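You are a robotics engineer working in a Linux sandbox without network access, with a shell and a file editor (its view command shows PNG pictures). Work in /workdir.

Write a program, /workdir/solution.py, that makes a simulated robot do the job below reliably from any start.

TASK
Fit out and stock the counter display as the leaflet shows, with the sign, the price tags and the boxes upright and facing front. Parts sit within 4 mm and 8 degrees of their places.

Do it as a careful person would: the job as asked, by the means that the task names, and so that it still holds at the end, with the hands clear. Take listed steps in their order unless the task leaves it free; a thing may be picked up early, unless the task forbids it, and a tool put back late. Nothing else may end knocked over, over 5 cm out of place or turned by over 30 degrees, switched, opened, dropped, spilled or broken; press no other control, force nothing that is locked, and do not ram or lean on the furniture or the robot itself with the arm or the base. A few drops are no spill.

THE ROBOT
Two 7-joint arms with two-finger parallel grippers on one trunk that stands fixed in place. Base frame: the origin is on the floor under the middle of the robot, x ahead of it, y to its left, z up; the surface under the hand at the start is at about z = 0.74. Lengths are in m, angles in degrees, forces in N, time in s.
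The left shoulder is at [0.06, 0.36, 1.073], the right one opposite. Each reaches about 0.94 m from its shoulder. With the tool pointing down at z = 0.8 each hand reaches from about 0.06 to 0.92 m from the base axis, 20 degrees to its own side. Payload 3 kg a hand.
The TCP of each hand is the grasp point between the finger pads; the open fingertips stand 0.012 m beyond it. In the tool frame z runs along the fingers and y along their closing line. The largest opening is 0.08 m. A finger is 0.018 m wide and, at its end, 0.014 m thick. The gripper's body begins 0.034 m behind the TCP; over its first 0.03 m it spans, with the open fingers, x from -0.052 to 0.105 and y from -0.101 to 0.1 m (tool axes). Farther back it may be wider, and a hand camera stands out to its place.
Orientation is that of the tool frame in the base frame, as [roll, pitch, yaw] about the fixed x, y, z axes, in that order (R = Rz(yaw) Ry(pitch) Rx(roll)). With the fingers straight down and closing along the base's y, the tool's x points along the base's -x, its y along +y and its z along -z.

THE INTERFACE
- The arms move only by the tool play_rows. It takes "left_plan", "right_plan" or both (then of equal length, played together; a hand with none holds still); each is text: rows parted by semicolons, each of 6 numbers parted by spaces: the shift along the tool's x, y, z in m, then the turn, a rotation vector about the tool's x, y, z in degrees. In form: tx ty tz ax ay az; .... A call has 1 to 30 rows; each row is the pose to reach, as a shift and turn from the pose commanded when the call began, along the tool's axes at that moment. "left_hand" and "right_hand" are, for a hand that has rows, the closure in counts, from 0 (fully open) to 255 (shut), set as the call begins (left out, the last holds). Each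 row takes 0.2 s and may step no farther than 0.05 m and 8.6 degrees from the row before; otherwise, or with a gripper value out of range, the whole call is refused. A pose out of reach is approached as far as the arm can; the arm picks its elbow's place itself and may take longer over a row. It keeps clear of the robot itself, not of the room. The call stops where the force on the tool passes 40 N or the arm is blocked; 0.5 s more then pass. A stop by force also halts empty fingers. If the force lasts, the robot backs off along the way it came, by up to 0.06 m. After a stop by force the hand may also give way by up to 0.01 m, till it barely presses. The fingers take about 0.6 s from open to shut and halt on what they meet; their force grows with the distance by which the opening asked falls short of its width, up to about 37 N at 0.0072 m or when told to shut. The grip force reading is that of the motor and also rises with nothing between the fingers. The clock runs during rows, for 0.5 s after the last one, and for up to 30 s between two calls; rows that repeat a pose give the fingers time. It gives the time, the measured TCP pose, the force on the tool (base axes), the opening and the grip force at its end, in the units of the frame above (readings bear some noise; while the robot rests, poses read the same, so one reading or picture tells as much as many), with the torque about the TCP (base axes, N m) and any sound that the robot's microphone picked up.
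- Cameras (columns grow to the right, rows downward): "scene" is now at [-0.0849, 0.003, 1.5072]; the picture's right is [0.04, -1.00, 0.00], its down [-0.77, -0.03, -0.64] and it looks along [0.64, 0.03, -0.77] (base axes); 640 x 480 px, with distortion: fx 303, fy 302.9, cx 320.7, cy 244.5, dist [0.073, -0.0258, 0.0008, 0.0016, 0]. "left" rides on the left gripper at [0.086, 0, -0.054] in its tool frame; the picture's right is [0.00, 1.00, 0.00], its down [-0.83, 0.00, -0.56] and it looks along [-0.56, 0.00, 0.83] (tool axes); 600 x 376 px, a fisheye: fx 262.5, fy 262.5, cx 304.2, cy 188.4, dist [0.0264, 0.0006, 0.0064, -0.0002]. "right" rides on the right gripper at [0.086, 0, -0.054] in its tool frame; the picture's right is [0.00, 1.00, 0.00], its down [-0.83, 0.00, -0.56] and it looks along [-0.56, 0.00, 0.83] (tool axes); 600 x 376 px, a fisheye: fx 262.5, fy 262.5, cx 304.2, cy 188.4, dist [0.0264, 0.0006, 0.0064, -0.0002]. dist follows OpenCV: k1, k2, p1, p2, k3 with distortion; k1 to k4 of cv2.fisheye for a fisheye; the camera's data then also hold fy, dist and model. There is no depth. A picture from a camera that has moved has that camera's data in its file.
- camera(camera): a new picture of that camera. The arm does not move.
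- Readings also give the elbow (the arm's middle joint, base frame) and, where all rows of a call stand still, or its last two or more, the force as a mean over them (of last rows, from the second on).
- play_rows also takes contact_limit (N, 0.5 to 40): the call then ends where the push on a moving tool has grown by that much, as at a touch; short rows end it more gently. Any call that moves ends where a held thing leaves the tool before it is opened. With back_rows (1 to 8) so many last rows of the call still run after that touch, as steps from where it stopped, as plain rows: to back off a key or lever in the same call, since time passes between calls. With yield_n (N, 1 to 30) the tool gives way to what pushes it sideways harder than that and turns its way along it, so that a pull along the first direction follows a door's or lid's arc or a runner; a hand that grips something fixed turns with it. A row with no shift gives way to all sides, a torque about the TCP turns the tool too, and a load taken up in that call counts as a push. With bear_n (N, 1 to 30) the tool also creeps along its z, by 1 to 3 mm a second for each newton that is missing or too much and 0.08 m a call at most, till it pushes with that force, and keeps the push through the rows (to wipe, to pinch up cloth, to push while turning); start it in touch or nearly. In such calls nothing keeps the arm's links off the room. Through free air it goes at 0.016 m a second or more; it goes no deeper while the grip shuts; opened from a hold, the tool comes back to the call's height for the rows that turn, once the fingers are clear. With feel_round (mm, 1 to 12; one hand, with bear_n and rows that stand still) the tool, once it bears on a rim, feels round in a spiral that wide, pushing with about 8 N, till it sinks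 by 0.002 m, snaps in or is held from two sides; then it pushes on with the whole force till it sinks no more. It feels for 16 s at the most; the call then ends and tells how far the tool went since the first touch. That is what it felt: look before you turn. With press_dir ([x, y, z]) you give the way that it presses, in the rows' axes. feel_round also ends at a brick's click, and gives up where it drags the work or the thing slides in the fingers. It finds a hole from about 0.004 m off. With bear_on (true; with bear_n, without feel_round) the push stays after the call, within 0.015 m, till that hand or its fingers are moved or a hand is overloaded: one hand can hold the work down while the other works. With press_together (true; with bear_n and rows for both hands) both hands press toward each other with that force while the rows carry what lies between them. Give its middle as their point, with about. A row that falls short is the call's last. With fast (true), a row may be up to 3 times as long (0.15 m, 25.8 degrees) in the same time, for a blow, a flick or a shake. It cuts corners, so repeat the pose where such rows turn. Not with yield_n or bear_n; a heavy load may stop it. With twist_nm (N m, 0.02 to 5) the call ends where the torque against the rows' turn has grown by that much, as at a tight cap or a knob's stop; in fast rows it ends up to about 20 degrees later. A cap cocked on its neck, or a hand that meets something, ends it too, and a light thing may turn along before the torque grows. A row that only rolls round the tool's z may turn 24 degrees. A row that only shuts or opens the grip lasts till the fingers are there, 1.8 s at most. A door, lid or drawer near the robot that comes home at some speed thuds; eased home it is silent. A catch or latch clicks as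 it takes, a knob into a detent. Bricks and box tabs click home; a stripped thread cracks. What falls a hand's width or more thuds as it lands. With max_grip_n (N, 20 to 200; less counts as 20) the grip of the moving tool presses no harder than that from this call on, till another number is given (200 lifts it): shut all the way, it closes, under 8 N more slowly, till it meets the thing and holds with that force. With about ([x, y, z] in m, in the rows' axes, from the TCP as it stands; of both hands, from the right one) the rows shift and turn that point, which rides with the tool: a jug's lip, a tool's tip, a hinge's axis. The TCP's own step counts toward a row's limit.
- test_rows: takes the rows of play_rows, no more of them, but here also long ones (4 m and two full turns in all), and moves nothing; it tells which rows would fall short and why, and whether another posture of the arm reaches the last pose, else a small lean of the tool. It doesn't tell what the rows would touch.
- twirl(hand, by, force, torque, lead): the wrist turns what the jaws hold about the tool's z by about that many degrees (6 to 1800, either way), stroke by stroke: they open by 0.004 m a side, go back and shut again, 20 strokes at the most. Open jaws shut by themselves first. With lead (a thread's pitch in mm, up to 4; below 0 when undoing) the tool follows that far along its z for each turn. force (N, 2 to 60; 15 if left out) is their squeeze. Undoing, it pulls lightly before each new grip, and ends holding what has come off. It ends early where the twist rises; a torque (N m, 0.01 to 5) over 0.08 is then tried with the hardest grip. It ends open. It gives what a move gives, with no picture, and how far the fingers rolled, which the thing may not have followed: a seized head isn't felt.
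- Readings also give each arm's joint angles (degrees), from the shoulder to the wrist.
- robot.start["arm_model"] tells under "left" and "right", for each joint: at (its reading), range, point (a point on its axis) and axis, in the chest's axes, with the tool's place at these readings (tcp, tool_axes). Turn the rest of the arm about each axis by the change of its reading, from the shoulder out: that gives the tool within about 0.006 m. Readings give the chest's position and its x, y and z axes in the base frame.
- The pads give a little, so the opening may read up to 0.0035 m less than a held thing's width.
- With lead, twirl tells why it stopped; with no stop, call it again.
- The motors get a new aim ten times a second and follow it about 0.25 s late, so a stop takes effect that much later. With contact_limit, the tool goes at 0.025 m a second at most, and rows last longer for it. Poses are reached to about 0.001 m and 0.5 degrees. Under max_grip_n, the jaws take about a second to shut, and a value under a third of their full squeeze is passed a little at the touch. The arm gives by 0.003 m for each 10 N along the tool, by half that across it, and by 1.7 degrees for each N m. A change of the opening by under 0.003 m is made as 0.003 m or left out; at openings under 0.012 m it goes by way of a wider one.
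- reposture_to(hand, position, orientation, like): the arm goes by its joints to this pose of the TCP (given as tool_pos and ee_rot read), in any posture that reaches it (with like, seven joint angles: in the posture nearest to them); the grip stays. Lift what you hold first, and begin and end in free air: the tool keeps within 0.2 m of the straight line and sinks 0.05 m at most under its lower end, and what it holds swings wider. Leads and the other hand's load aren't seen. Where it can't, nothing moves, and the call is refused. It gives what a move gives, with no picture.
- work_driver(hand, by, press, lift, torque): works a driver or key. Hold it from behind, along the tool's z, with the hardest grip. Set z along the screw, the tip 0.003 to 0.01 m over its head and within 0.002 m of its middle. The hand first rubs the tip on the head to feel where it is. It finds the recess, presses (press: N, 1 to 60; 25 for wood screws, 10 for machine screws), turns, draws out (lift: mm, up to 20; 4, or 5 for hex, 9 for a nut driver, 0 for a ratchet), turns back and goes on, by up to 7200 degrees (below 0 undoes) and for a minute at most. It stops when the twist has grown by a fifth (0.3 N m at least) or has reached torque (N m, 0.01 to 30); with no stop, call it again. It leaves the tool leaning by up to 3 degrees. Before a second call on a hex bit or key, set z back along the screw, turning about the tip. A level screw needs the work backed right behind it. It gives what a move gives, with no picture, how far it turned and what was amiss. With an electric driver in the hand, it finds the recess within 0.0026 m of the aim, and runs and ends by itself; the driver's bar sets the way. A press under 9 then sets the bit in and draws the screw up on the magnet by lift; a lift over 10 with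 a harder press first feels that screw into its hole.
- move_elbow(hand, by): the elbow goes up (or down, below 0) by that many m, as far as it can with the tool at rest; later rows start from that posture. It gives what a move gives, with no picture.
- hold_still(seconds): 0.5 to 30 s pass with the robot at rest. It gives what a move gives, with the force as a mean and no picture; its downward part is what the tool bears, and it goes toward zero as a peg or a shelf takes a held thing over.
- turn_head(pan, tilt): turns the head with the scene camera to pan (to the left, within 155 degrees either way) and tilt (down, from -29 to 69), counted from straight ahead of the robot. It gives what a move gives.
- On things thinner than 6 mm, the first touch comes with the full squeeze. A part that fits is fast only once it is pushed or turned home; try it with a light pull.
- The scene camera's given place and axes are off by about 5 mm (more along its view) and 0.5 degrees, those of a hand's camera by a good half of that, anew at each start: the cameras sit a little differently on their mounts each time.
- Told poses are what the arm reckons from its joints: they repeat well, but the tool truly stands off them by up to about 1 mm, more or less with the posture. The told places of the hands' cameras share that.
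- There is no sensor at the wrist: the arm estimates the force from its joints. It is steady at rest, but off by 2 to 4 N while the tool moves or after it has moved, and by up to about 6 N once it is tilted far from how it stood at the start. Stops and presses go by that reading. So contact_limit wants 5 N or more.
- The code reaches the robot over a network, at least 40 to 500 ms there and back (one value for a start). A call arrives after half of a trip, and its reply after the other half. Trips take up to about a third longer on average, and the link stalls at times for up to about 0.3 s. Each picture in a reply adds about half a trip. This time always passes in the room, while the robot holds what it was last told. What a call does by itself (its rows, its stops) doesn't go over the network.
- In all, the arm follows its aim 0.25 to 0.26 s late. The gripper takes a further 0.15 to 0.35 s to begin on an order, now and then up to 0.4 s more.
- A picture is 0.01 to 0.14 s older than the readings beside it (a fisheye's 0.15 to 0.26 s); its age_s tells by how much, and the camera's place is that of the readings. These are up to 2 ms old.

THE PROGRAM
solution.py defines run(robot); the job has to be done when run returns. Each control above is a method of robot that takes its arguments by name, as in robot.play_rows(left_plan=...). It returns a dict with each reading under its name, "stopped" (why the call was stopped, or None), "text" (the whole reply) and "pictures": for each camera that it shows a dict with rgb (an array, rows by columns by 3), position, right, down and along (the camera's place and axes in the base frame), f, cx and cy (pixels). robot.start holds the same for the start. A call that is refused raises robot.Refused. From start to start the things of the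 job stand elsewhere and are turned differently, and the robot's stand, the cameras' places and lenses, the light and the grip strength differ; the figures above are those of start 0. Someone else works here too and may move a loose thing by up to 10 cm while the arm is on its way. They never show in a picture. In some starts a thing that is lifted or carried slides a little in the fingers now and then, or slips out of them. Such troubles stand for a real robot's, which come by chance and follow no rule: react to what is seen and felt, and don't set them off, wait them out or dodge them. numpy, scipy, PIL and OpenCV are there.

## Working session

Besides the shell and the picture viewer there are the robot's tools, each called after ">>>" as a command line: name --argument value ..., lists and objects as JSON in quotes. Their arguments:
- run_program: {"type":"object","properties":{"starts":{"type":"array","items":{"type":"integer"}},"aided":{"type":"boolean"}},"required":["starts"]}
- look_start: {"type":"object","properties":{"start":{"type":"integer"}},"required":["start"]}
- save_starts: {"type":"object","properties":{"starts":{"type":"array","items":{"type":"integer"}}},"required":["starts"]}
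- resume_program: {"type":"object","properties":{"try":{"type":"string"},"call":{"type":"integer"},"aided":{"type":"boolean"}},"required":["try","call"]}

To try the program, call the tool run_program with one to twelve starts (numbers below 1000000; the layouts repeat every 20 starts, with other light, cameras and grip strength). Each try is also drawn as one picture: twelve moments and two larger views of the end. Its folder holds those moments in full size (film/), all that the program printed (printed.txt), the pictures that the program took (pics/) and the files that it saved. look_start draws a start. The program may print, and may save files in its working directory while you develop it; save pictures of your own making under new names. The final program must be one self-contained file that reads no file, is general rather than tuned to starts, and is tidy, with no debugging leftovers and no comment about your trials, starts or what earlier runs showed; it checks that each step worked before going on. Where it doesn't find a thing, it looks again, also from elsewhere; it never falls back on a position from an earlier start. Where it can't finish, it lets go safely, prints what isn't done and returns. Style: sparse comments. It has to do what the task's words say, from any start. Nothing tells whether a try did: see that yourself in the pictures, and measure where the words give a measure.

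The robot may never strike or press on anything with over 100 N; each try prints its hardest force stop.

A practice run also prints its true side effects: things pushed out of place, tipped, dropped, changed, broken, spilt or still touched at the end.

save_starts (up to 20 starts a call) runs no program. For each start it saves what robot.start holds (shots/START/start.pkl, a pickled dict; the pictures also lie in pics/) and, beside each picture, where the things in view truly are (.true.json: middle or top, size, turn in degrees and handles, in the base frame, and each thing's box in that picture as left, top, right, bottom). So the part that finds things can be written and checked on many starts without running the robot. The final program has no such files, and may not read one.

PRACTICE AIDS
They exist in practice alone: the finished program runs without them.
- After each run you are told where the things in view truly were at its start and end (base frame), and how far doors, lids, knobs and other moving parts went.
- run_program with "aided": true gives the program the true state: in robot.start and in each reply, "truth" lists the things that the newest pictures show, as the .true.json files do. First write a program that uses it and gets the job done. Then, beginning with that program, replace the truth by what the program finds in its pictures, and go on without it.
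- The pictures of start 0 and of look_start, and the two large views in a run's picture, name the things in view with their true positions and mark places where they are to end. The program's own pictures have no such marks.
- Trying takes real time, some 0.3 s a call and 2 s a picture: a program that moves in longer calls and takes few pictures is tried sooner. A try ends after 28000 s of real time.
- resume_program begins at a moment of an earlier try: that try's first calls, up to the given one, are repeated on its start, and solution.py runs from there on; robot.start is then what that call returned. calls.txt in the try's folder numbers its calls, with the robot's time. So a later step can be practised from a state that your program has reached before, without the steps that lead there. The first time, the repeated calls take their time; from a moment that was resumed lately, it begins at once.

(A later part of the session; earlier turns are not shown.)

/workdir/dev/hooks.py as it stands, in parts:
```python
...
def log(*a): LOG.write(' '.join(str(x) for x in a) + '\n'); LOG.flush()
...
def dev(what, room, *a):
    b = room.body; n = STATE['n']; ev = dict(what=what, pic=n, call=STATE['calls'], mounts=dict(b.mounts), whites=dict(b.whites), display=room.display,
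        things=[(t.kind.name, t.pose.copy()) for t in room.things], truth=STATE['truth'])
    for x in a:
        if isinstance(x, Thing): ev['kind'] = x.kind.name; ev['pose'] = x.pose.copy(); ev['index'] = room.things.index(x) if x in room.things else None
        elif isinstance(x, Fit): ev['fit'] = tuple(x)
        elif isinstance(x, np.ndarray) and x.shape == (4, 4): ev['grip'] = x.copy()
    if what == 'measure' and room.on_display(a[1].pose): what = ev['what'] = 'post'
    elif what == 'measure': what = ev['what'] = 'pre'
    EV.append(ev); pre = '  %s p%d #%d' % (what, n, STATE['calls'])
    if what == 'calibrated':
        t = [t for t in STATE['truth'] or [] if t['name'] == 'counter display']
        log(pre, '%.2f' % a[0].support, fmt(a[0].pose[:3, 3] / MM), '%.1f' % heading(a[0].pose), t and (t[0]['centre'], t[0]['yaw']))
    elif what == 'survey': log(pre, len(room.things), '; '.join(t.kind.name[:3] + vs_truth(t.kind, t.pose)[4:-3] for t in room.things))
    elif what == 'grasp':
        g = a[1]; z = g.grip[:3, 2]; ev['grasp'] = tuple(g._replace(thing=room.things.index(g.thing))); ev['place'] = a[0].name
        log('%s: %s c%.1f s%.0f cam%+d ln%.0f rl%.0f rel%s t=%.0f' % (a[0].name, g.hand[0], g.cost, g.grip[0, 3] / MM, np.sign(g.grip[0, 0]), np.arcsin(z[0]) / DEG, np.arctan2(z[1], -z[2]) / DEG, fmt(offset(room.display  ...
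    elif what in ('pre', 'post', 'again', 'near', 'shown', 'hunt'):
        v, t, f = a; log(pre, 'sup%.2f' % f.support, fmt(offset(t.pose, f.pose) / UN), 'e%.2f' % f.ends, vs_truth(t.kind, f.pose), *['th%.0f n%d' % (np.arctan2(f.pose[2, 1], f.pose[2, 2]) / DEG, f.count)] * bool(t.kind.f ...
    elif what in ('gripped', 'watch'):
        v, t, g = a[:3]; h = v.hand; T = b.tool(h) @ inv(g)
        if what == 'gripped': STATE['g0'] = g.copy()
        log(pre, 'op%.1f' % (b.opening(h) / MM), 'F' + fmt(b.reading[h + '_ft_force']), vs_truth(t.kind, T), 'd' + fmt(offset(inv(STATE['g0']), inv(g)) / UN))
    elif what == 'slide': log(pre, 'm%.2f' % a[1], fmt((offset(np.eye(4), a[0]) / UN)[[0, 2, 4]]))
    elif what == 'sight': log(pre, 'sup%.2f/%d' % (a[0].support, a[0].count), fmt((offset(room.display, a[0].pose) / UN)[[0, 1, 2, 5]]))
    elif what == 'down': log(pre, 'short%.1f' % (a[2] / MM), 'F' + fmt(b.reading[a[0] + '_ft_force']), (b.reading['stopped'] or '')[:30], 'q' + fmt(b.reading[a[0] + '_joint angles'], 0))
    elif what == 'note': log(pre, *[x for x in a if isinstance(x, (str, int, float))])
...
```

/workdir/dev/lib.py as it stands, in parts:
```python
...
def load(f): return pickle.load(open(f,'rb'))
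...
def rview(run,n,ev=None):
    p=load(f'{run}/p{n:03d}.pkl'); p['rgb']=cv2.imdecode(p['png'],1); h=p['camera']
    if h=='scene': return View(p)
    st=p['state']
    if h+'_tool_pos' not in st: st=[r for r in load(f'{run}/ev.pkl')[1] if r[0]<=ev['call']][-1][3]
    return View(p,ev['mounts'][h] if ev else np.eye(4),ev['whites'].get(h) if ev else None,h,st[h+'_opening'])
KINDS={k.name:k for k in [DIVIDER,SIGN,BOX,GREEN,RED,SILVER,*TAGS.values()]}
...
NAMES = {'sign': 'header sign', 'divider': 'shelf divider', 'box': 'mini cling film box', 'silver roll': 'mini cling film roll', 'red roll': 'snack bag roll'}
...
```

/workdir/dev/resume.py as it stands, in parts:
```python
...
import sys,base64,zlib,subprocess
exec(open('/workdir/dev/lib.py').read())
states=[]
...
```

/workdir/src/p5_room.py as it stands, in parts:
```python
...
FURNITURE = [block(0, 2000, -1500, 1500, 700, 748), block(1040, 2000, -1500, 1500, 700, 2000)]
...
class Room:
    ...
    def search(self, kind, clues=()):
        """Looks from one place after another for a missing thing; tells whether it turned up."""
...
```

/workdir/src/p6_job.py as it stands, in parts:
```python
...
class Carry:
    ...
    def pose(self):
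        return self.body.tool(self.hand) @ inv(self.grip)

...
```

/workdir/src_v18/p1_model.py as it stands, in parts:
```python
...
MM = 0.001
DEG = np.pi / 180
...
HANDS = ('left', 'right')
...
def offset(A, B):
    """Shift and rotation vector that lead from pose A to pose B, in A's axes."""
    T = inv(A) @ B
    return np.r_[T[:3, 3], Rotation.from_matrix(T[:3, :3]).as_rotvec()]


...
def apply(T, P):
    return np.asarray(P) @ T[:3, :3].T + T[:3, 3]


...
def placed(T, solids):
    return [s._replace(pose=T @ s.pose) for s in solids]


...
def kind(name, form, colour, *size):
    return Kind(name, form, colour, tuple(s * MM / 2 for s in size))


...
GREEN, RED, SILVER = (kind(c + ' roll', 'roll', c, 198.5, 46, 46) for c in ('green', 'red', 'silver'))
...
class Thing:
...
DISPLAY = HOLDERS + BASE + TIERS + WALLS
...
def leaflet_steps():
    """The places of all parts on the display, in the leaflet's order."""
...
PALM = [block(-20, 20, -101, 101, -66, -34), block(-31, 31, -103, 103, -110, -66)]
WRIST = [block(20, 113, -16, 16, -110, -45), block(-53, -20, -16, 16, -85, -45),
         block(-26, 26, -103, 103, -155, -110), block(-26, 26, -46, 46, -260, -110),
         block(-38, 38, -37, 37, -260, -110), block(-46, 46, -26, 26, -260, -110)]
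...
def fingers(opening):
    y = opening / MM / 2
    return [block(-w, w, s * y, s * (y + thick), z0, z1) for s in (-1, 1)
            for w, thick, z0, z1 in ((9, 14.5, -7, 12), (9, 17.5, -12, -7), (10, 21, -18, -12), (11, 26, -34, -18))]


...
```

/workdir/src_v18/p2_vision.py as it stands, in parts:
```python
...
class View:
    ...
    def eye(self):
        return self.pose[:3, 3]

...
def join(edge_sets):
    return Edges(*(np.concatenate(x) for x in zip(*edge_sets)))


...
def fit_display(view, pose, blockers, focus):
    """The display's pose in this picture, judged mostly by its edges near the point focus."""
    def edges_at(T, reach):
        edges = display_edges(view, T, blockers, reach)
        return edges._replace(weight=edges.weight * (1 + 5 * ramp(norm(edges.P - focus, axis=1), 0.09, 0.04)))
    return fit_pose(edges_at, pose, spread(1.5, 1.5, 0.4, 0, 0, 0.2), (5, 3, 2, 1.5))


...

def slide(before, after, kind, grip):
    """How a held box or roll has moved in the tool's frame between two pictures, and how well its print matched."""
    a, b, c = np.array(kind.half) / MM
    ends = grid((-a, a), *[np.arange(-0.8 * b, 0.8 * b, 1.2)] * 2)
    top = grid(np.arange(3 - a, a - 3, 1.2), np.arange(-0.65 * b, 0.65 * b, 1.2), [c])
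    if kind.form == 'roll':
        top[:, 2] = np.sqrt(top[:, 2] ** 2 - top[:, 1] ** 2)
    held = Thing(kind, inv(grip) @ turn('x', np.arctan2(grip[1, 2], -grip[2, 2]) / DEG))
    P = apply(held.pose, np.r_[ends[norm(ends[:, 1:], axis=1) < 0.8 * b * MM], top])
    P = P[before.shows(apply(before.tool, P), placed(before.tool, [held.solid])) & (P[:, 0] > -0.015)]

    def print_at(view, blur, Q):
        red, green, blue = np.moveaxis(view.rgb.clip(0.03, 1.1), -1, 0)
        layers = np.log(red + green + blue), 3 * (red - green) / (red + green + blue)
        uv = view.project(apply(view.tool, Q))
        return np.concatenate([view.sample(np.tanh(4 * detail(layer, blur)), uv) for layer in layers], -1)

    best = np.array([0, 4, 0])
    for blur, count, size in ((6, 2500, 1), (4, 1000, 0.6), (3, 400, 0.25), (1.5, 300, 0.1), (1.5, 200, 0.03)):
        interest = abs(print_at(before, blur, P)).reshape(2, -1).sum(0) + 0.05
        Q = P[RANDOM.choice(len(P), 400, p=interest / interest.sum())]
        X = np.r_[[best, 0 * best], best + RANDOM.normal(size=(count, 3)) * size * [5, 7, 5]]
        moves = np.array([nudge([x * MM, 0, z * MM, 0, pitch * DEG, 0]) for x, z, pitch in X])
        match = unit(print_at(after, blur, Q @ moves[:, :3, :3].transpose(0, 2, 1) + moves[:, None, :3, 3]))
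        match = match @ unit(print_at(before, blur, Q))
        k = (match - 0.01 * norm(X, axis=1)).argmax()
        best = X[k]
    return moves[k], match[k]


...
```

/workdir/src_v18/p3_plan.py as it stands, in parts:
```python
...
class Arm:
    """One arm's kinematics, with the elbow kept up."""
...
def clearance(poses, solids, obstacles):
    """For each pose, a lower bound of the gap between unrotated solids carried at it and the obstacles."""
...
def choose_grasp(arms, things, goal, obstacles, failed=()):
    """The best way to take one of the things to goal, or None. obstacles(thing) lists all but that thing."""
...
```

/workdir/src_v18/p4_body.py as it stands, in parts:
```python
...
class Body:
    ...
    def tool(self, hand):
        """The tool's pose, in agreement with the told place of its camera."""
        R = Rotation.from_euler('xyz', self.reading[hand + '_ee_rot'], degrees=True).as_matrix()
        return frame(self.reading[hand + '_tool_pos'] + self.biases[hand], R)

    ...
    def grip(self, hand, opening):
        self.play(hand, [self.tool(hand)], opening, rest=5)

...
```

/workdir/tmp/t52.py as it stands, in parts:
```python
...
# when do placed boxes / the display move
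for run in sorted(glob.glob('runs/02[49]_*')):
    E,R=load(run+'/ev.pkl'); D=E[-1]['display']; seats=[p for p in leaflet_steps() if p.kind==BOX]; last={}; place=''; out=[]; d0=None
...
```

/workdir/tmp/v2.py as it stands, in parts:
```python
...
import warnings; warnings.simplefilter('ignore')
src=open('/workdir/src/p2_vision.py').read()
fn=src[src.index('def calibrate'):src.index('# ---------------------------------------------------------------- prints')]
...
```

>>> resume_program --try "029_start100" --call 342 --aided true

```text
start 100: the program ran to its end; ended at 722 s after 30 calls; force stops 0; side effects: none; picture: runs/031_start100/film.png
truly, at the start (base frame, m): counter display middle [0.699, -0.027, 0.797], turned 1.0 degrees; white price tag middle [0.353, -0.029, 0.779], turned -93.0 degrees; red price tag middle [0.366, 0.19, 0.779], turned -93.0 degrees; yellow price tag middle [0.347, -0.139, 0.779], turned -93.0 degrees; green price tag middle [0.359, 0.08, 0.779], turned -93.0 degrees; shelf divider middle [0.424, 0.197, 0.784], turned -93.0 degrees; shelf divider middle [0.404, -0.152, 0.784], turned -93.0 degrees; header sign middle [0.414, 0.022, 0.825], turned -93.0 degrees; mini cling film roll middle [0.412, 0.37, 0.767], turned 2.0 degrees; mini cling film roll middle [0.413, 0.458, 0.767], turned -2.0 degrees; mini cling film roll middle [0.413, 0.546, 0.767], turned 1.0 degrees; mini cling film box middle [0.637, 0.349, 0.766], turned 1.0 degrees; mini cling film box middle [0.637, 0.424, 0.766], turned -1.0 degrees; mini cling film box middle [0.638, 0.499, 0.766], turned 0.0 degrees; mini cling film box middle [0.638, 0.574, 0.766], turned -2.0 degrees; snack bag roll middle [0.418, -0.309, 0.767], turned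 -177.0 degrees
truly, at the end (base frame, m): counter display middle [0.698, -0.026, 0.797], turned 1.0 degrees; white price tag middle [0.588, -0.175, 0.777], turned 1.0 degrees; red price tag middle [0.813, -0.17, 0.777], turned 1.0 degrees; yellow price tag middle [0.587, -0.026, 0.838], turned 1.0 degrees; green price tag middle [0.811, -0.022, 0.838], turned 2.0 degrees; shelf divider middle [0.7, -0.099, 0.798], turned 91.0 degrees; shelf divider middle [0.697, 0.049, 0.859], turned -89.0 degrees; header sign middle [0.696, 0.121, 0.9], turned 1.0 degrees; mini cling film roll middle [0.412, 0.37, 0.767], turned 2.0 degrees; mini cling film roll middle [0.413, 0.458, 0.767], turned -2.0 degrees; mini cling film roll middle [0.413, 0.546, 0.767], turned 1.0 degrees; mini cling film box middle [0.584, 0.076, 0.847], turned 1.0 degrees; mini cling film box middle [0.637, 0.424, 0.766], turned -1.0 degrees; mini cling film box middle [0.638, 0.499, 0.766], turned 0.0 degrees; mini cling film box middle [0.586, 0.013, 0.847], turned 1.0 degrees; snack bag roll middle [0.418, -0.309, 0.767], turned -177.0 degrees
True [-0.2 2.9 3.3 -5.7 -0.3 -0.0]
[62.  62.8 63.7 64.6 48.9  0.9  0.6  0.9]
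short 7.890314772090775
touch F [-1.6, 2.2, 0.0] [-20.2 2.6 39.3] ['true[-1.3 0.3 0.3] y-1 t0', 'true[-0.9 0.8 0.3] y-1 t0', 'true[-1.3 0.3 -44.7] y-1 t0', 'true[-0.9 0.8 -44.7] y-1 t0']
pressed F [-2.5, 1.9, 8.2] [-20.2 2.4 35.9] ['true[-1.3 0.3 0.3] y-1 t0', 'true[-0.9 0.8 0.3] y-1 t0', 'true[-1.3 0.3 -44.7] y-1 t0', 'true[-0.9 0.8 -44.7] y-1 t0']
None
dragged F [-2.2, 5.0, 7.2] [-19.5 1.0 35.9] ['true[-1.3 0.3 0.3] y-1 t0', 'true[-1.0 -0.2 0.3] y-1 t0', 'true[-1.3 0.3 -44.7] y-1 t0', 'true[-1.0 -0.2 -44.7] y-1 t0']
lifted F [-1.6, 0.6, -0.2] [-19.6 0.3 62.7] ['true[-1.3 0.3 0.3] y-1 t0', 'true[-1.0 -0.2 0.3] y-1 t0', 'true[-1.3 0.3 -44.7] y-1 t0', 'true[-1.0 -0.2 -44.7] y-1 t0']
True [1.0 0.9 0.2 0.0 -0.4 -0.3]
[61.7 62.6 63.4 64.3 51.   1.8  0.6  0.9]
short 4.785678207812505
touch F [0.2, 1.7, -0.2] [-18.9 0.9 36.3] ['true[-1.3 0.3 0.3] y-1 t0', 'true[-1.0 -0.2 0.3] y-1 t0', 'true[-1.3 0.3 -44.7] y-1 t0', 'true[-1.0 -0.2 -44.7] y-1 t0']
pressed F [-2.7, 3.4, 8.4] [-18.4 0.9 36.1] ['true[-1.3 0.3 0.3] y-1 t0', 'true[0.0 -1.3 0.3] y-1 t0', 'true[-1.3 0.3 -44.7] y-1 t0', 'true[0.0 -1.3 -44.7] y-1 t0']
None
dragged F [2.4, 4.1, 7.5] [-18.4 0.9 36.1] ['true[-1.3 0.3 0.3] y-1 t0', 'true[0.0 -1.3 0.3] y-1 t0', 'true[-1.3 0.3 -44.7] y-1 t0', 'true[0.0 -1.3 -44.7] y-1 t0']
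lifted F [0.8, 2.5, -3.5] [-20.0 -0.2 62.1] ['true[-1.3 0.3 0.3] y-1 t0', 'true[-1.0 -1.2 0.3] y-1 t0', 'true[-1.3 0.3 -44.7] y-1 t0', 'true[-1.0 -1.2 -44.7] y-1 t0']
```

>>> resume_program --try "029_start105" --call 593 --aided true

```text
start 105: the program ran to its end; ended at 1283 s after 23 calls; force stops 0; side effects: none; picture: runs/032_start105/film.png
truly, at the start (base frame, m): counter display middle [0.578, 0.053, 0.797], turned -91.0 degrees; white price tag middle [0.316, -0.004, 0.779], turned -88.0 degrees; red price tag middle [0.309, 0.216, 0.779], turned -88.0 degrees; yellow price tag middle [0.319, -0.114, 0.779], turned -88.0 degrees; green price tag middle [0.312, 0.106, 0.779], turned -88.0 degrees; shelf divider middle [0.367, 0.227, 0.784], turned -88.0 degrees; shelf divider middle [0.378, -0.122, 0.784], turned -88.0 degrees; header sign middle [0.372, 0.053, 0.825], turned -88.0 degrees; mini cling film roll middle [0.414, 0.41, 0.767], turned 0.0 degrees; mini cling film roll middle [0.417, 0.498, 0.767], turned -4.0 degrees; mini cling film roll middle [0.42, 0.585, 0.767], turned -1.0 degrees; mini cling film box middle [0.639, 0.382, 0.766], turned -1.0 degrees; mini cling film box middle [0.641, 0.457, 0.766], turned -3.0 degrees; mini cling film box middle [0.644, 0.532, 0.766], turned -1.0 degrees; mini cling film box middle [0.646, 0.607, 0.766], turned -3.0 degrees; snack bag roll middle [0.452, -0.284, 0.767], turned -178.0 degrees
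truly, at the end (base frame, m): counter display middle [0.578, 0.054, 0.797], turned -91.0 degrees; white price tag middle [0.434, 0.17, 0.777], turned -91.0 degrees; red price tag middle [0.429, -0.056, 0.777], turned -91.0 degrees; yellow price tag middle [0.582, 0.167, 0.838], turned -91.0 degrees; green price tag middle [0.577, -0.058, 0.838], turned -91.0 degrees; shelf divider middle [0.504, 0.055, 0.798], turned -1.0 degrees; shelf divider middle [0.653, 0.051, 0.859], turned -1.0 degrees; header sign middle [0.725, 0.049, 0.9], turned -92.0 degrees; mini cling film roll middle [0.537, 0.171, 0.787], turned 89.0 degrees; mini cling film roll middle [0.417, 0.497, 0.767], turned -4.0 degrees; mini cling film roll middle [0.42, 0.585, 0.767], turned -1.0 degrees; mini cling film box middle [0.632, 0.163, 0.892], turned -87.0 degrees; mini cling film box middle [0.624, 0.165, 0.847], turned -91.0 degrees; mini cling film box middle [0.685, 0.164, 0.892], turned -91.0 degrees; mini cling film box middle [0.687, 0.161, 0.847], turned -92.0 degrees; snack bag roll middle [0.532, -0.059, 0.787], turned -91.0 degrees
False [0.3 0.2 -0.1 -0.0 -0.1 0.4]
[ 0.   0.3  0.6  0.9 48.8  0.8  0.6  0.9]
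short 4.149921302254738
touch F [-0.7, 0.9, -0.2] [0.4 0.2 35.7] ['true[2.9 2.3 0.3] y-1 t0', 'true[0.2 0.8 0.3] y0 t0', 'true[-0.1 0.3 0.3] y0 t0', 'true[2.1 8.8 0.3] y5 t0']
pressed F [-2.7, 2.5, 7.3] [0.5 0.4 35.7] ['true[2.9 2.3 0.3] y-1 t0', 'true[0.2 0.8 0.3] y0 t0', 'true[-0.1 0.3 0.3] y0 t0', 'true[2.1 8.8 0.3] y5 t0']
None
dragged F [0.5, 1.3, 7.1] [0.5 0.6 35.7] ['true[2.9 2.3 0.3] y-1 t0', 'true[0.2 0.8 0.3] y0 t0', 'true[-0.1 0.3 0.3] y0 t0', 'true[2.0 9.8 0.3] y4 t0']
lifted F [0.2, 1.0, -1.9] [-0.2 0.1 61.8] ['true[2.9 2.3 0.3] y-1 t0', 'true[0.2 0.8 0.3] y0 t0', 'true[-0.1 0.3 0.3] y0 t0', 'true[2.1 8.8 0.3] y4 t0']
Traceback (most recent call last):
  File "solution.py", line 1795, in run
    try: spy = Spy(robot); job, s = restore(spy); test(job, s, spy)
                                                  ~~~~^^^^^^^^^^^^^
  File "solution.py", line 1780, in test
    print(room.confirm(thing, [hand], 0), fmt(offset(seat, thing.pose) / UN))
          ~~~~~~~~~~~~^^^^^^^^^^^^^^^^^^
  File "solution.py", line 1337, in confirm
    self.recover(thing, thing.pose)
    ~~~~~~~~~~~~^^^^^^^^^^^^^^^^^^^
  File "solution.py", line 1315, in recover
    self.things.remove(thing)
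    ~~~~~~~~~~~~~~~~~~^^^^^^^
ValueError: list.remove(x): x not in list
```

```bash
cd /workdir && cat > tmp/t64.py <<'EOF'
exec(open('/workdir/dev/lib.py').read())
seats={p.name:p for p in leaflet_steps() if p.kind.form!='plate' and p.kind!=GREEN}
rows=[]
for run in sorted(glob.glob('runs/02[49]_*')):
    E,R=load(run+'/ev.pkl'); place=None; rec=None; hist=[]; td=None
    for e in E:
        if e['what']=='grasp': place=e['place']; rec=dict(run=run[5:].replace('start',''),place=place); 
        td=[t for t in e['truth'] or [] if t['name']=='counter display'] or td
        if e['what']=='sight':
            s=offset(e['display'],e['fit'][0]); hist.append(s); rec['sight']=s; rec['mean']=np.mean(hist[:-1] or [s*0],0); rec['sfit']=e['fit'][0]
        if place not in seats: continue
        D=e['display'].copy(); D0=D.copy()
        if td: D[:2,3]=td[0]['centre'][:2]
        S=D@seats[place].pose; k=seats[place].kind
        tb=[apply(inv(S),t['centre'])/MM for t in e['truth'] or [] if t['name']==NAMES[k.name]]
        tb=[t for t in tb if norm(t)<10]
        if e['what']=='near': rec['near']=(inv(e['pose'])@e['fit'][0])[:3,3]/MM
        if e['what']=='grasp': g=e['grasp']; rec['flip']=np.sign((g[5]@inv(g[4]))[0,0])
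        if e['what']=='post' and tb and 'sight' in rec and 'end' not in rec:
            rec['end']=tb[0]; rec['loc']=offset(D0@seats[place].pose,rec['sfit']@seats[place].pose)[:3]/MM; rec['fit']=offset(D0@seats[place].pose,e['fit'][0])[:3]/MM
            if abs(rec['fit'][0])>8: continue
            v=rview(run,e['pic'],e); ths=[Thing(KINDS[k],p).solid for k,p in e['things']]
            f=fit_display(v,D0,ths,e['pose'][:3,3]); rec['rel']=apply(inv(f.pose@seats[place].pose),e['fit'][0][:3,3])/MM; rec['sup']=(f.support,f.count); rec['form']=k.form
            rec['fit']=apply(inv(D0@seats[place].pose),e['fit'][0][:3,3])/MM
            rows.append(rec)
pickle.dump(rows,open('tmp/rows.pkl','wb'))
EOF
python3 tmp/t64.py; cat > tmp/t65.py <<'EOF'
import pickle,numpy as np
np.set_printoptions(precision=2,suppress=True)
rows=pickle.load(open('/workdir/tmp/rows.pkl','rb'))
for form in('box','roll'):
    R=[r for r in rows if r['form']==form]; A=lambda k:np.array([r[k] for r in R])
    end,loc,mean,fit,rel=A('end'),A('loc'),A('mean')[:,:3]*1000,A('fit'),A('rel'); near=A('near')*A('flip')[:,None]
    print(form,len(R),'end mean',end.mean(0),'sd',end.std(0))
    for ax in(0,1):
        X=np.c_[loc[:,ax],mean[:,ax],near[:,ax],np.ones(len(R))]; c,*_=np.linalg.lstsq(X,end[:,ax],rcond=None); print('  ax',ax,'coef sight,mean,near,1',c,'resid',(end[:,ax]-X@c).std().round(2))
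    for n,m in(('fit',fit),('fit-mean',fit-mean),('rel',rel),('half',(rel+fit-mean)/2)): print('  ',n,(m-end).mean(0),(m-end).std(0),abs(m-end).max(0))
    print('  sup',np.percentile(A('sup'),[0,10,50],axis=0).T)
EOF
python3 tmp/t65.py
```

```text
box 86 end mean [-0.33 -0.27  0.27] sd [1.01 0.88 0.34]
  ax 0 coef sight,mean,near,1 [-0.66 -0.81  0.05  0.61] resid 0.83
  ax 1 coef sight,mean,near,1 [-0.22 -0.44  0.08  0.02] resid 0.84
   fit [ 0.18  0.96 -0.15] [0.65 0.67 0.36] [1.7  2.44 3.05]
   fit-mean [-0.03  0.52  0.23] [0.57 0.62 0.35] [1.56 2.29 2.55]
   rel [-0.2   0.69  0.13] [0.58 0.57 0.38] [1.77 2.51 2.79]
   half [-0.12  0.61  0.18] [0.52 0.53 0.35] [1.42 1.69 2.67]
  sup [[  0.65   0.75   0.82]
 [427.   472.5  572.  ]]
roll 84 end mean [-0.35 -0.23  0.19] sd [1.27 0.83 0.37]
  ax 0 coef sight,mean,near,1 [-0.96  0.29 -0.02  0.04] resid 0.85
  ax 1 coef sight,mean,near,1 [ 0.12 -0.31  0.77 -0.16] resid 0.79
   fit [ 0.21  0.5  -0.17] [0.93 0.88 0.36] [2.32 2.77 0.8 ]
   fit-mean [0.02 0.14 0.15] [0.83 0.84 0.34] [2.05 2.93 1.1 ]
   rel [0.05 0.83 0.06] [0.91 0.94 0.41] [3.59 2.99 1.15]
   half [0.04 0.48 0.11] [0.77 0.81 0.35] [2.35 2.54 1.06]
  sup [[  0.47   0.57   0.69]
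 [236.   355.7  449.5 ]]
```

```bash
cd /workdir && cat > tmp/t66.py <<'EOF'
exec(open('/workdir/dev/lib.py').read())
src=open('src/p2_vision.py').read(); i=src.index('def slide('); j=src.index('# ----',i); s=src[i:j]
s=s.replace('def slide(','def slide2(').replace("        moves = np.array(","        if size == 1: X[2::3] *= [0.5, 0.3, 3.5]\n        moves = np.array(").replace("0.01 * norm(X, axis=1)","0.01 * np.minimum(norm(X, axis=1), 12)")
exec(s)
for run in sorted(sum([glob.glob('runs/'+a) for a in sys.argv[1:]],[])):
    E,R=load(run+'/ev.pkl')
    for e in E:
        if e['what']=='gripped': g=e; v0=None
        if e['what']=='watch' and KINDS[e['kind']].form=='roll':
            v0=v0 or rview(run,g['pic'],g); v=rview(run,e['pic'],e); k=KINDS[e['kind']]
            m1,s1=slide(v0,v,k,g['grip']); m2,s2=slide2(v0,v,k,g['grip'])
            f=lambda m:(offset(np.eye(4),m)/[MM,MM,MM,DEG,DEG,DEG])[[0,2,4]].round(1)
            if s1<0.62 or norm(f(m1)-f(m2))>2: print(run[5:],e['pic'],k.name,'s%.0f cam%+d'%(g['grip'][0,3]/MM,np.sign(g['grip'][0,0])),'%.2f'%s1,f(m1),'%.2f'%s2,f(m2),flush=True)
EOF
python3 tmp/t66.py '029_start10[24578]' '024_start8[46]' '024_start9[24]'; python3 - <<'EOF'
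import pickle,glob
for run in sorted(glob.glob('/workdir/runs/029_*')):
    E,R=pickle.load(open(run+'/ev.pkl','rb'))
    print(run[-3:],[ (r[3]['left_grasp_force'],r[3]['left_opening']) for r in R if r[2].get('left_hand')==255][-4:])
EOF
```

```text
024_start84 95 green roll s-79 cam-1 0.52 [-2.6  2.2  1.5] 0.53 [-2.4  2.   1.6]
024_start84 96 green roll s-79 cam-1 0.36 [-1.7  2.   6.7] 0.37 [-11.5   8.2   6.1]
024_start86 98 green roll s-35 cam-1 0.50 [-0.4  0.1 -0.6] 0.44 [-0.5 -0.1 -0.8]
024_start92 86 green roll s-71 cam-1 0.56 [-0.2 -0.  -0.3] 0.71 [0. 0. 0.]
024_start92 87 green roll s-71 cam-1 0.55 [-0.2  0.2  0.2] 0.62 [0.  0.2 0.1]
024_start92 105 red roll s-72 cam-1 0.60 [-1.7  3.9  9.4] 0.63 [-1.4  3.6  9.4]
024_start94 83 green roll s-39 cam-1 0.56 [-0.1  0.5  0.2] 0.53 [0.  0.2 0.1]
024_start94 94 green roll s-87 cam-1 0.38 [-0.1 -0.  -0.2] 0.42 [ 0.2  0.1 -0.1]
024_start94 95 green roll s-87 cam-1 0.43 [ 0.1 -0.  -0.2] 0.45 [ 0.  0. -0.]
029_start104 97 green roll s-80 cam-1 0.54 [0.1 0.1 0. ] 0.63 [0. 0. 0.]
029_start105 117 silver roll s68 cam+1 0.49 [-3.8 -4.7 12.2] 0.55 [-3.3 -1.6 17.7]
029_start105 118 silver roll s68 cam+1 0.55 [-1.5 -6.2  7.9] 0.74 [-1.7  5.5 26.2]
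029_start107 104 green roll s-68 cam-1 0.60 [-0.2 -0.1 -0.3] 0.61 [0. 0. 0.]
029_start107 120 green roll s-71 cam-1 0.61 [-0.   0.  -0.1] 0.66 [-0.   0.1 -0. ]
029_start107 121 green roll s-71 cam-1 0.60 [-0.2 -0.1 -0.2] 0.54 [0. 0. 0.]
029_start108 89 green roll s-78 cam-1 0.58 [-0.3  0.1 -0.2] 0.68 [-0.4  0.  -0.5]
029_start108 90 green roll s-78 cam-1 0.58 [0. 0. 0.] 0.56 [ 0.5 -0.2  0. ]
029_start108 96 green roll s-86 cam-1 0.46 [-0. -0. -0.] 0.41 [-1.   0.3 -0.5]
029_start108 97 green roll s-86 cam-1 0.39 [-0.1 -0.  -0. ] 0.38 [-0.3  0.1 -0.2]
100 [(31.3, 0.0025), (30.8, 0.0025), (31.5, 0.0449), (31.2, 0.0449)]
101 [(39.7, 0.0449), (39.9, 0.0418), (39.4, 0.0455), (40.2, 0.0455)]
102 [(29.4, 0.0448), (29.2, 0.0456), (29.2, 0.0456), (28.5, 0.0456)]
103 [(28.3, 0.0036), (28.2, 0.0026), (28.3, 0.0026), (28.0, 0.0026)]
104 [(34.3, 0.0422), (34.1, 0.0456), (34.3, 0.0456), (33.8, 0.0456)]
105 [(20.9, 0.0427), (20.9, 0.0456), (20.8, 0.0456), (20.9, 0.0458)]
106 [(29.6, 0.0422), (29.5, 0.0456), (29.8, 0.0456), (30.0, 0.0456)]
107 [(38.1, 0.0418), (38.0, 0.0455), (38.4, 0.0455), (38.3, 0.0455)]
108 [(21.9, 0.0432), (21.6, 0.0458), (22.4, 0.0458), (21.8, 0.0458)]
109 [(41.5, 0.0416), (41.6, 0.0454), (41.9, 0.0454), (42.4, 0.0454)]
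110 [(25.3, 0.0421), (25.7, 0.0456), (26.2, 0.0456), (25.6, 0.0456)]
111 [(25.6, 0.0449), (26.0, 0.0458), (25.9, 0.0458), (25.8, 0.0458)]
```

```bash
cd /workdir && cat > tmp/t67.py <<'EOF'
import pickle,glob,re
for run in sorted(glob.glob('/workdir/runs/02[49]_*')):
    E,R=pickle.load(open(run+'/ev.pkl','rb'))
    f=[r[3]['left_grasp_force'] for r in R if r[2].get('left_hand')==255][-1]
    L=open(run+'/log.txt').read()
    out=[]
    for nm in('silver roll, back','red roll, back'):
        m=re.search(nm+r': (.*) t=\d+\n((?: .*\n)*)',L)
        if m: out.append(m[1]+' '+' '.join(re.findall(r'slide \S+ \S+ (m\S+ \[[^\]]*\])',m[2])[-1:])+' post '+re.findall(r'post \S+ \S+ \S+ \[(\S+)',m[2])[0])
    print(run[-3:],f,' | '.join(out))
EOF
python3 tmp/t67.py; cat tmp/t11.py
```

```text
t83 26.4 
t84 23.6 l c9.9 s-67 cam-1 ln-1 rl34 rel[-9 11] m0.82 [-0.2 -0.3 0.6] post -1.4 | l c6.9 s68 cam+1 ln-2 rl30 rel[-3 11] m0.87 [-0.1 -0.0 -0.0] post 0.5
t85 38.1 l c9.6 s-67 cam-1 ln-1 rl33 rel[-9 10] m0.80 [0.1 0.0 0.1] post -0.4 | l c6.4 s68 cam+1 ln-0 rl28 rel[-7 8] m0.84 [-0.1 0.3 0.4] post -0.4
t86 39.8 l c11.7 s-75 cam-1 ln-7 rl32 rel[-12 14] m0.73 [-0.2 0.7 5.0] post 0.9 | r c6.3 s71 cam+1 ln-0 rl28 rel[-7 9] m0.73 [-1.1 2.0 6.2] post -1.6
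t89 39.6 l c10.4 s-70 cam-1 ln-3 rl33 rel[-9 10] m0.90 [-0.1 -0.0 0.1] post -0.7 | l c6.0 s67 cam+1 ln-6 rl29 rel[-5 9] m0.83 [-0.0 0.2 0.1] post -0.5
t90 34.6 l c9.4 s-65 cam-1 ln0 rl33 rel[-9 10] m0.89 [0.0 0.0 0.0] post -0.8 | l c6.1 s70 cam+1 ln-3 rl29 rel[-6 9] m0.88 [-0.0 0.3 0.0] post 1.3
t91 38.7 l c10.2 s-63 cam-1 ln-0 rl31 rel[-10 10] m0.88 [0.1 -0.0 0.2] post -1.6 | l c6.8 s69 cam+1 ln-6 rl28 rel[-6 11] m0.81 [0.1 0.0 0.1] post 0.5
t92 43.6 l c10.0 s-63 cam-1 ln0 rl31 rel[-9 9] m0.89 [-0.2 0.3 0.2] post -0.6 | r c6.0 s72 cam+1 ln-0 rl28 rel[-7 8] m0.66 [-0.2 1.1 5.8] post -2.6
t93 34.8 r c9.8 s-67 cam-1 ln0 rl33 rel[-9 10] m0.88 [-0.0 -0.0 0.0] post 0.8 | r c6.5 s68 cam+1 ln-5 rl27 rel[-0 16] m0.87 [0.0 0.0 0.0] post 0.8
t94 27.4 l c8.2 s-67 cam-1 ln4 rl34 rel[-9 11] m0.88 [-0.0 -0.0 0.0] post 0.2 | r c6.1 s68 cam+1 ln-6 rl29 rel[-6 8] m0.85 [0.0 0.0 0.0] post -0.3
t98 33.8 l c11.5 s-64 cam-1 ln-1 rl29 rel[-11 12] m0.90 [-0.1 0.0 0.0] post 0.2 | r c6.4 s69 cam+1 ln-0 rl29 rel[-4 10] m0.90 [-0.1 -0.2 -0.3] post 0.5
t99 40.6 l c7.3 s-65 cam-1 ln3 rl33 rel[-9 10] m0.87 [0.0 0.0 0.0] post 0.1 | r c5.8 s69 cam+1 ln-0 rl28 rel[-6 10] m0.87 [0.0 0.0 0.0] post 0.6
100 31.2 
101 40.2 r c9.0 s-67 cam-1 ln-0 rl33 rel[-9 10] m0.92 [0.0 0.0 0.0] post 1.8 | l c6.0 s69 cam+1 ln0 rl28 rel[-6 8] m0.85 [-0.1 0.4 0.3] post 0.9
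102 28.5 l c10.9 s-64 cam-1 ln1 rl29 rel[-11 11] m0.77 [-0.7 -0.5 3.1] post -1.4 | r c6.1 s68 cam+1 ln-0 rl28 rel[-6 7] m0.82 [0.0 0.0 0.0] post -0.2
103 28.0 
104 33.8 l c9.3 s-70 cam-1 ln-1 rl33 rel[-9 11] m0.75 [-0.0 0.2 0.3] post -1.1 | l c5.8 s69 cam+1 ln-2 rl29 rel[-6 7] m0.88 [0.0 0.0 0.0] post 0.2
105 20.9 l c9.6 s-68 cam-1 ln-1 rl33 rel[-9 10] m0.50 [-0.7 -10.0 2.8] post -3.4 | l c6.8 s69 cam+1 ln-0 rl28 rel[-7 9] m0.88 [-0.2 0.4 0.5] post -0.1
106 30.0 l c10.4 s-71 cam-1 ln-7 rl33 rel[-9 10] m0.92 [0.1 0.1 0.2] post 0.0 | l c6.8 s72 cam+1 ln-0 rl29 rel[-5 8] m0.85 [-0.2 0.2 0.2] post 1.1
107 38.3 l c6.6 s-67 cam-1 ln0 rl34 rel[-8 10] m0.94 [0.0 0.0 0.0] post -0.5 | l c9.2 s-74 cam-1 ln6 rl23 rel[-3 20] m0.92 [0.0 0.0 0.0] post 0.5
108 21.8 l c6.3 s-67 cam-1 ln2 rl33 rel[-9 11] m0.88 [-0.1 -0.1 0.3] post 0.4 | r c6.2 s-70 cam-1 ln0 rl24 rel[0 16] m0.92 [0.0 0.0 0.0] post -2.6
109 42.4 l c10.2 s-63 cam-1 ln0 rl31 rel[-10 11] m0.88 [0.1 0.1 0.1] post -0.1 | l c6.0 s72 cam+1 ln-1 rl28 rel[-6 7] m0.87 [0.0 0.0 0.0] post 1.3
110 25.6 l c8.9 s-70 cam-1 ln1 rl33 rel[-9 9] m0.83 [0.0 0.0 0.0] post -2.7 | l c6.1 s72 cam+1 ln-0 rl28 rel[-6 9] m0.88 [-0.1 0.1 0.1] post 0.9
111 25.8 l c9.4 s-67 cam-1 ln-1 rl32 rel[-9 10] m0.79 [-0.5 -0.0 1.1] post -0.1 | r c6.3 s70 cam+1 ln-0 rl28 rel[-7 7] m0.84 [0.0 0.0 0.0] post -0.4
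exec(open('/workdir/dev/lib.py').read())
W=load('tmp/worlds.pkl'); KK={k.name:k for k in KN.values()}; KK[GREEN.name]=GREEN
thr=float(sys.argv[1])
for n in map(int,sys.argv[2:]):
    D,th,L=W[n]; things=[Thing(KK[k],T) for k,T in th]; st=load(f'data/{n}/start.pkl'); chains={h:Arm(st,h) for h in('left','right')}; done=[]
    T0=time.time(); steps=leaflet_steps()
    others=lambda x:placed(D,DISPLAY)+[t.solid for t in things+done if t is not x]+[block(0,2000,-1000,1000,700,748)]
    def show(name,g):
        t=g.thing; z=g.grip[:3,2]; tool=g.release@g.grip; o=others(t); q=chains[g.hand].solve(np.array([t.pose@g.pick,tool]))[0]/DEG; r=offset(goal,g.release)/MM
        if g.cost>thr: print('%2d %-18s %s c%4.1f s%3.0f cam%+d ln%3.0f rl%3.0f dr%2.0f,%2.0f h%4.1f sl%4.1f f%4.1f b%4.1f elb %3.0f %3.0f j7 %4.0f %4.0f'%(n,name,g.hand[0],g.cost,g.grip[0,3]/MM,np.sign(g.grip[0,0]),np.arcsin(z[0])/DEG,np.arctan2(z[1],-z[2])/DEG,r[2],r[1],(t.kind.half[2]-g.grip[2,3])/MM,g.slack/MM,clearance(tool[None],fingers(g.slack),o)[0]/MM,clearance(tool[None],PALM+WRIST,o)[0]/MM,*q[:,3],*q[:,6]))
    for pl in steps:
        mine=[t for t in things if t.kind==pl.kind]; goal=D@pl.pose
        g=choose_grasp(chains,mine,goal,others); t=g.thing if g else mine[0]
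        if g: show(pl.name,g)
        if not g or g.cost>14:
            goal=D@[p for p in steps if p.name=='silver roll, front'][0].pose
            g=choose_grasp(chains,mine,goal,others)
            if g and pl.kind.form=='roll':
                show('  stage',g); t=g.thing; t.pose=goal; goal=D@pl.pose; g=choose_grasp(chains,[t],goal,others)
            if g: show(pl.name,g)
            else: print(n,pl.name,'NONE')
        things.remove(t); done.append(Thing(t.kind,D@pl.pose))
    print(n,'time %.0f'%(time.time()-T0))
```

```bash
cd /workdir && cat > tmp/t68.py <<'EOF'
exec(open('/workdir/dev/lib.py').read())
gb=grasp_bounds
for name in sys.argv[1:]:
    run='runs/029_start'+name; E,R=load(run+'/ev.pkl'); e=[e for e in E if e.get('place')=='silver roll, back'][0]
    st=load(f'shots/{int(name)%20}/start.pkl'); arms={h:Arm(st,h) for h in HANDS}
    things=[Thing(KINDS[k],p) for k,p in e['things']]; D=e['display']; goal=D@[p for p in leaflet_steps() if p.name==e['place']][0].pose
    others=lambda x:placed(D,DISPLAY)+[t.solid for t in things if t is not x]+FURNITURE
    for lim in(86,60,55,45,30):
        def grasp_bounds(kind,bold=False):
            b=gb(kind,bold); b[0]=[-lim,lim]; return b
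        g=choose_grasp(arms,[t for t in things if t.kind==SILVER],goal,others)
        if not g: print(name,lim,None); continue
        z=g.grip[:3,2]; r=offset(goal,g.release)/MM; tool=g.release@g.grip; o=others(g.thing)
        print(name,lim,'%s c%4.1f s%3.0f cam%+d ln%3.0f rl%3.0f dr%2.0f,%2.0f h%4.1f sl%4.1f f%4.1f b%4.1f'%(g.hand[0],g.cost,g.grip[0,3]/MM,np.sign(g.grip[0,0]),np.arcsin(z[0])/DEG,np.arctan2(z[1],-z[2])/DEG,r[2],r[1],(g.thing.kind.half[2]-g.grip[2,3])/MM,g.slack/MM,clearance(tool[None],fingers(g.slack),o)[0]/MM,clearance(tool[None],PALM+WRIST,o)[0]/MM))
EOF
python3 tmp/t68.py 105 110 108 101
```

```text
Still running in the background as job /tmp/bash_jobs.1000/4fa7f21ab17a (pid 9535).
```

```bash
cd /workdir; J=/tmp/bash_jobs.1000/4fa7f21ab17a; cat $J/stdout $J/stderr; cat $J/rc 2>/dev/null; ps aux | grep -c "t68.py"; uptime
```

```text
105 86 l c 9.7 s-70 cam-1 ln -1 rl 34 dr11,-9 h18.7 sl56.0 f 3.8 b10.0
105 60 l c11.7 s-60 cam-1 ln  0 rl 32 dr10,-4 h18.2 sl56.0 f 4.4 b 2.5
105 55 l c15.1 s-24 cam-1 ln -1 rl 23 dr18,-18 h17.5 sl56.0 f14.4 b 4.1
105 45 l c14.0 s-21 cam-1 ln  6 rl 23 dr18,-18 h17.5 sl56.0 f14.5 b 3.4
105 30 l c14.4 s 27 cam+1 ln  8 rl 23 dr20,-18 h17.9 sl56.0 f14.3 b 3.4
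110 86 l c 8.9 s-67 cam-1 ln  0 rl 32 dr 9,-9 h17.9 sl56.0 f 3.3 b11.2
110 60 l c 9.2 s-60 cam-1 ln  3 rl 30 dr 9,-9 h18.6 sl56.0 f 3.3 b 6.2
110 55 l c10.9 s-55 cam-1 ln  6 rl 32 dr 9,-3 h17.9 sl56.0 f 3.2 b 3.1
110 45 l c13.2 s-24 cam-1 ln  5 rl 22 dr18,-18 h17.4 sl56.0 f13.8 b 4.5
110 30 l c13.4 s-30 cam-1 ln  4 rl 22 dr19,-19 h18.1 sl56.0 f14.9 b 5.7
108 86 l c 7.2 s-69 cam-1 ln -1 rl 32 dr 7,-7 h18.0 sl52.0 f 2.6 b 7.9
108 60 l c 7.3 s-60 cam-1 ln  8 rl 35 dr12,-5 h18.9 sl56.0 f 3.0 b 7.4
108 55 l c11.2 s-55 cam+1 ln 10 rl 35 dr12,-2 h19.1 sl56.0 f 3.1 b 4.0
108 45 l c12.1 s-23 cam-1 ln  0 rl 22 dr18,-18 h17.6 sl56.0 f14.5 b 4.7
108 30 l c12.3 s-24 cam-1 ln  0 rl 23 dr20,-16 h17.5 sl56.0 f13.2 b 4.5
101 86 r c 9.0 s-67 cam-1 ln  1 rl 33 dr 9,-9 h18.1 sl56.0 f 2.7 b10.5
101 60 r c10.4 s-60 cam-1 ln  5 rl 32 dr10,-7 h19.0 sl56.0 f 3.1 b 6.0
101 55 r c11.9 s-55 cam-1 ln  8 rl 32 dr11,-5 h18.3 sl56.0 f 4.0 b 3.5
101 45 r c13.6 s 23 cam+1 ln -0 rl 22 dr18,-18 h18.5 sl56.0 f13.7 b 3.8
101 30 l c13.5 s-21 cam-1 ln  6 rl 22 dr18,-18 h18.5 sl56.0 f13.4 b 2.9
0
1
 23:48:11 up  8:20,  0 users,  load average: 0.05, 0.14, 0.50
```

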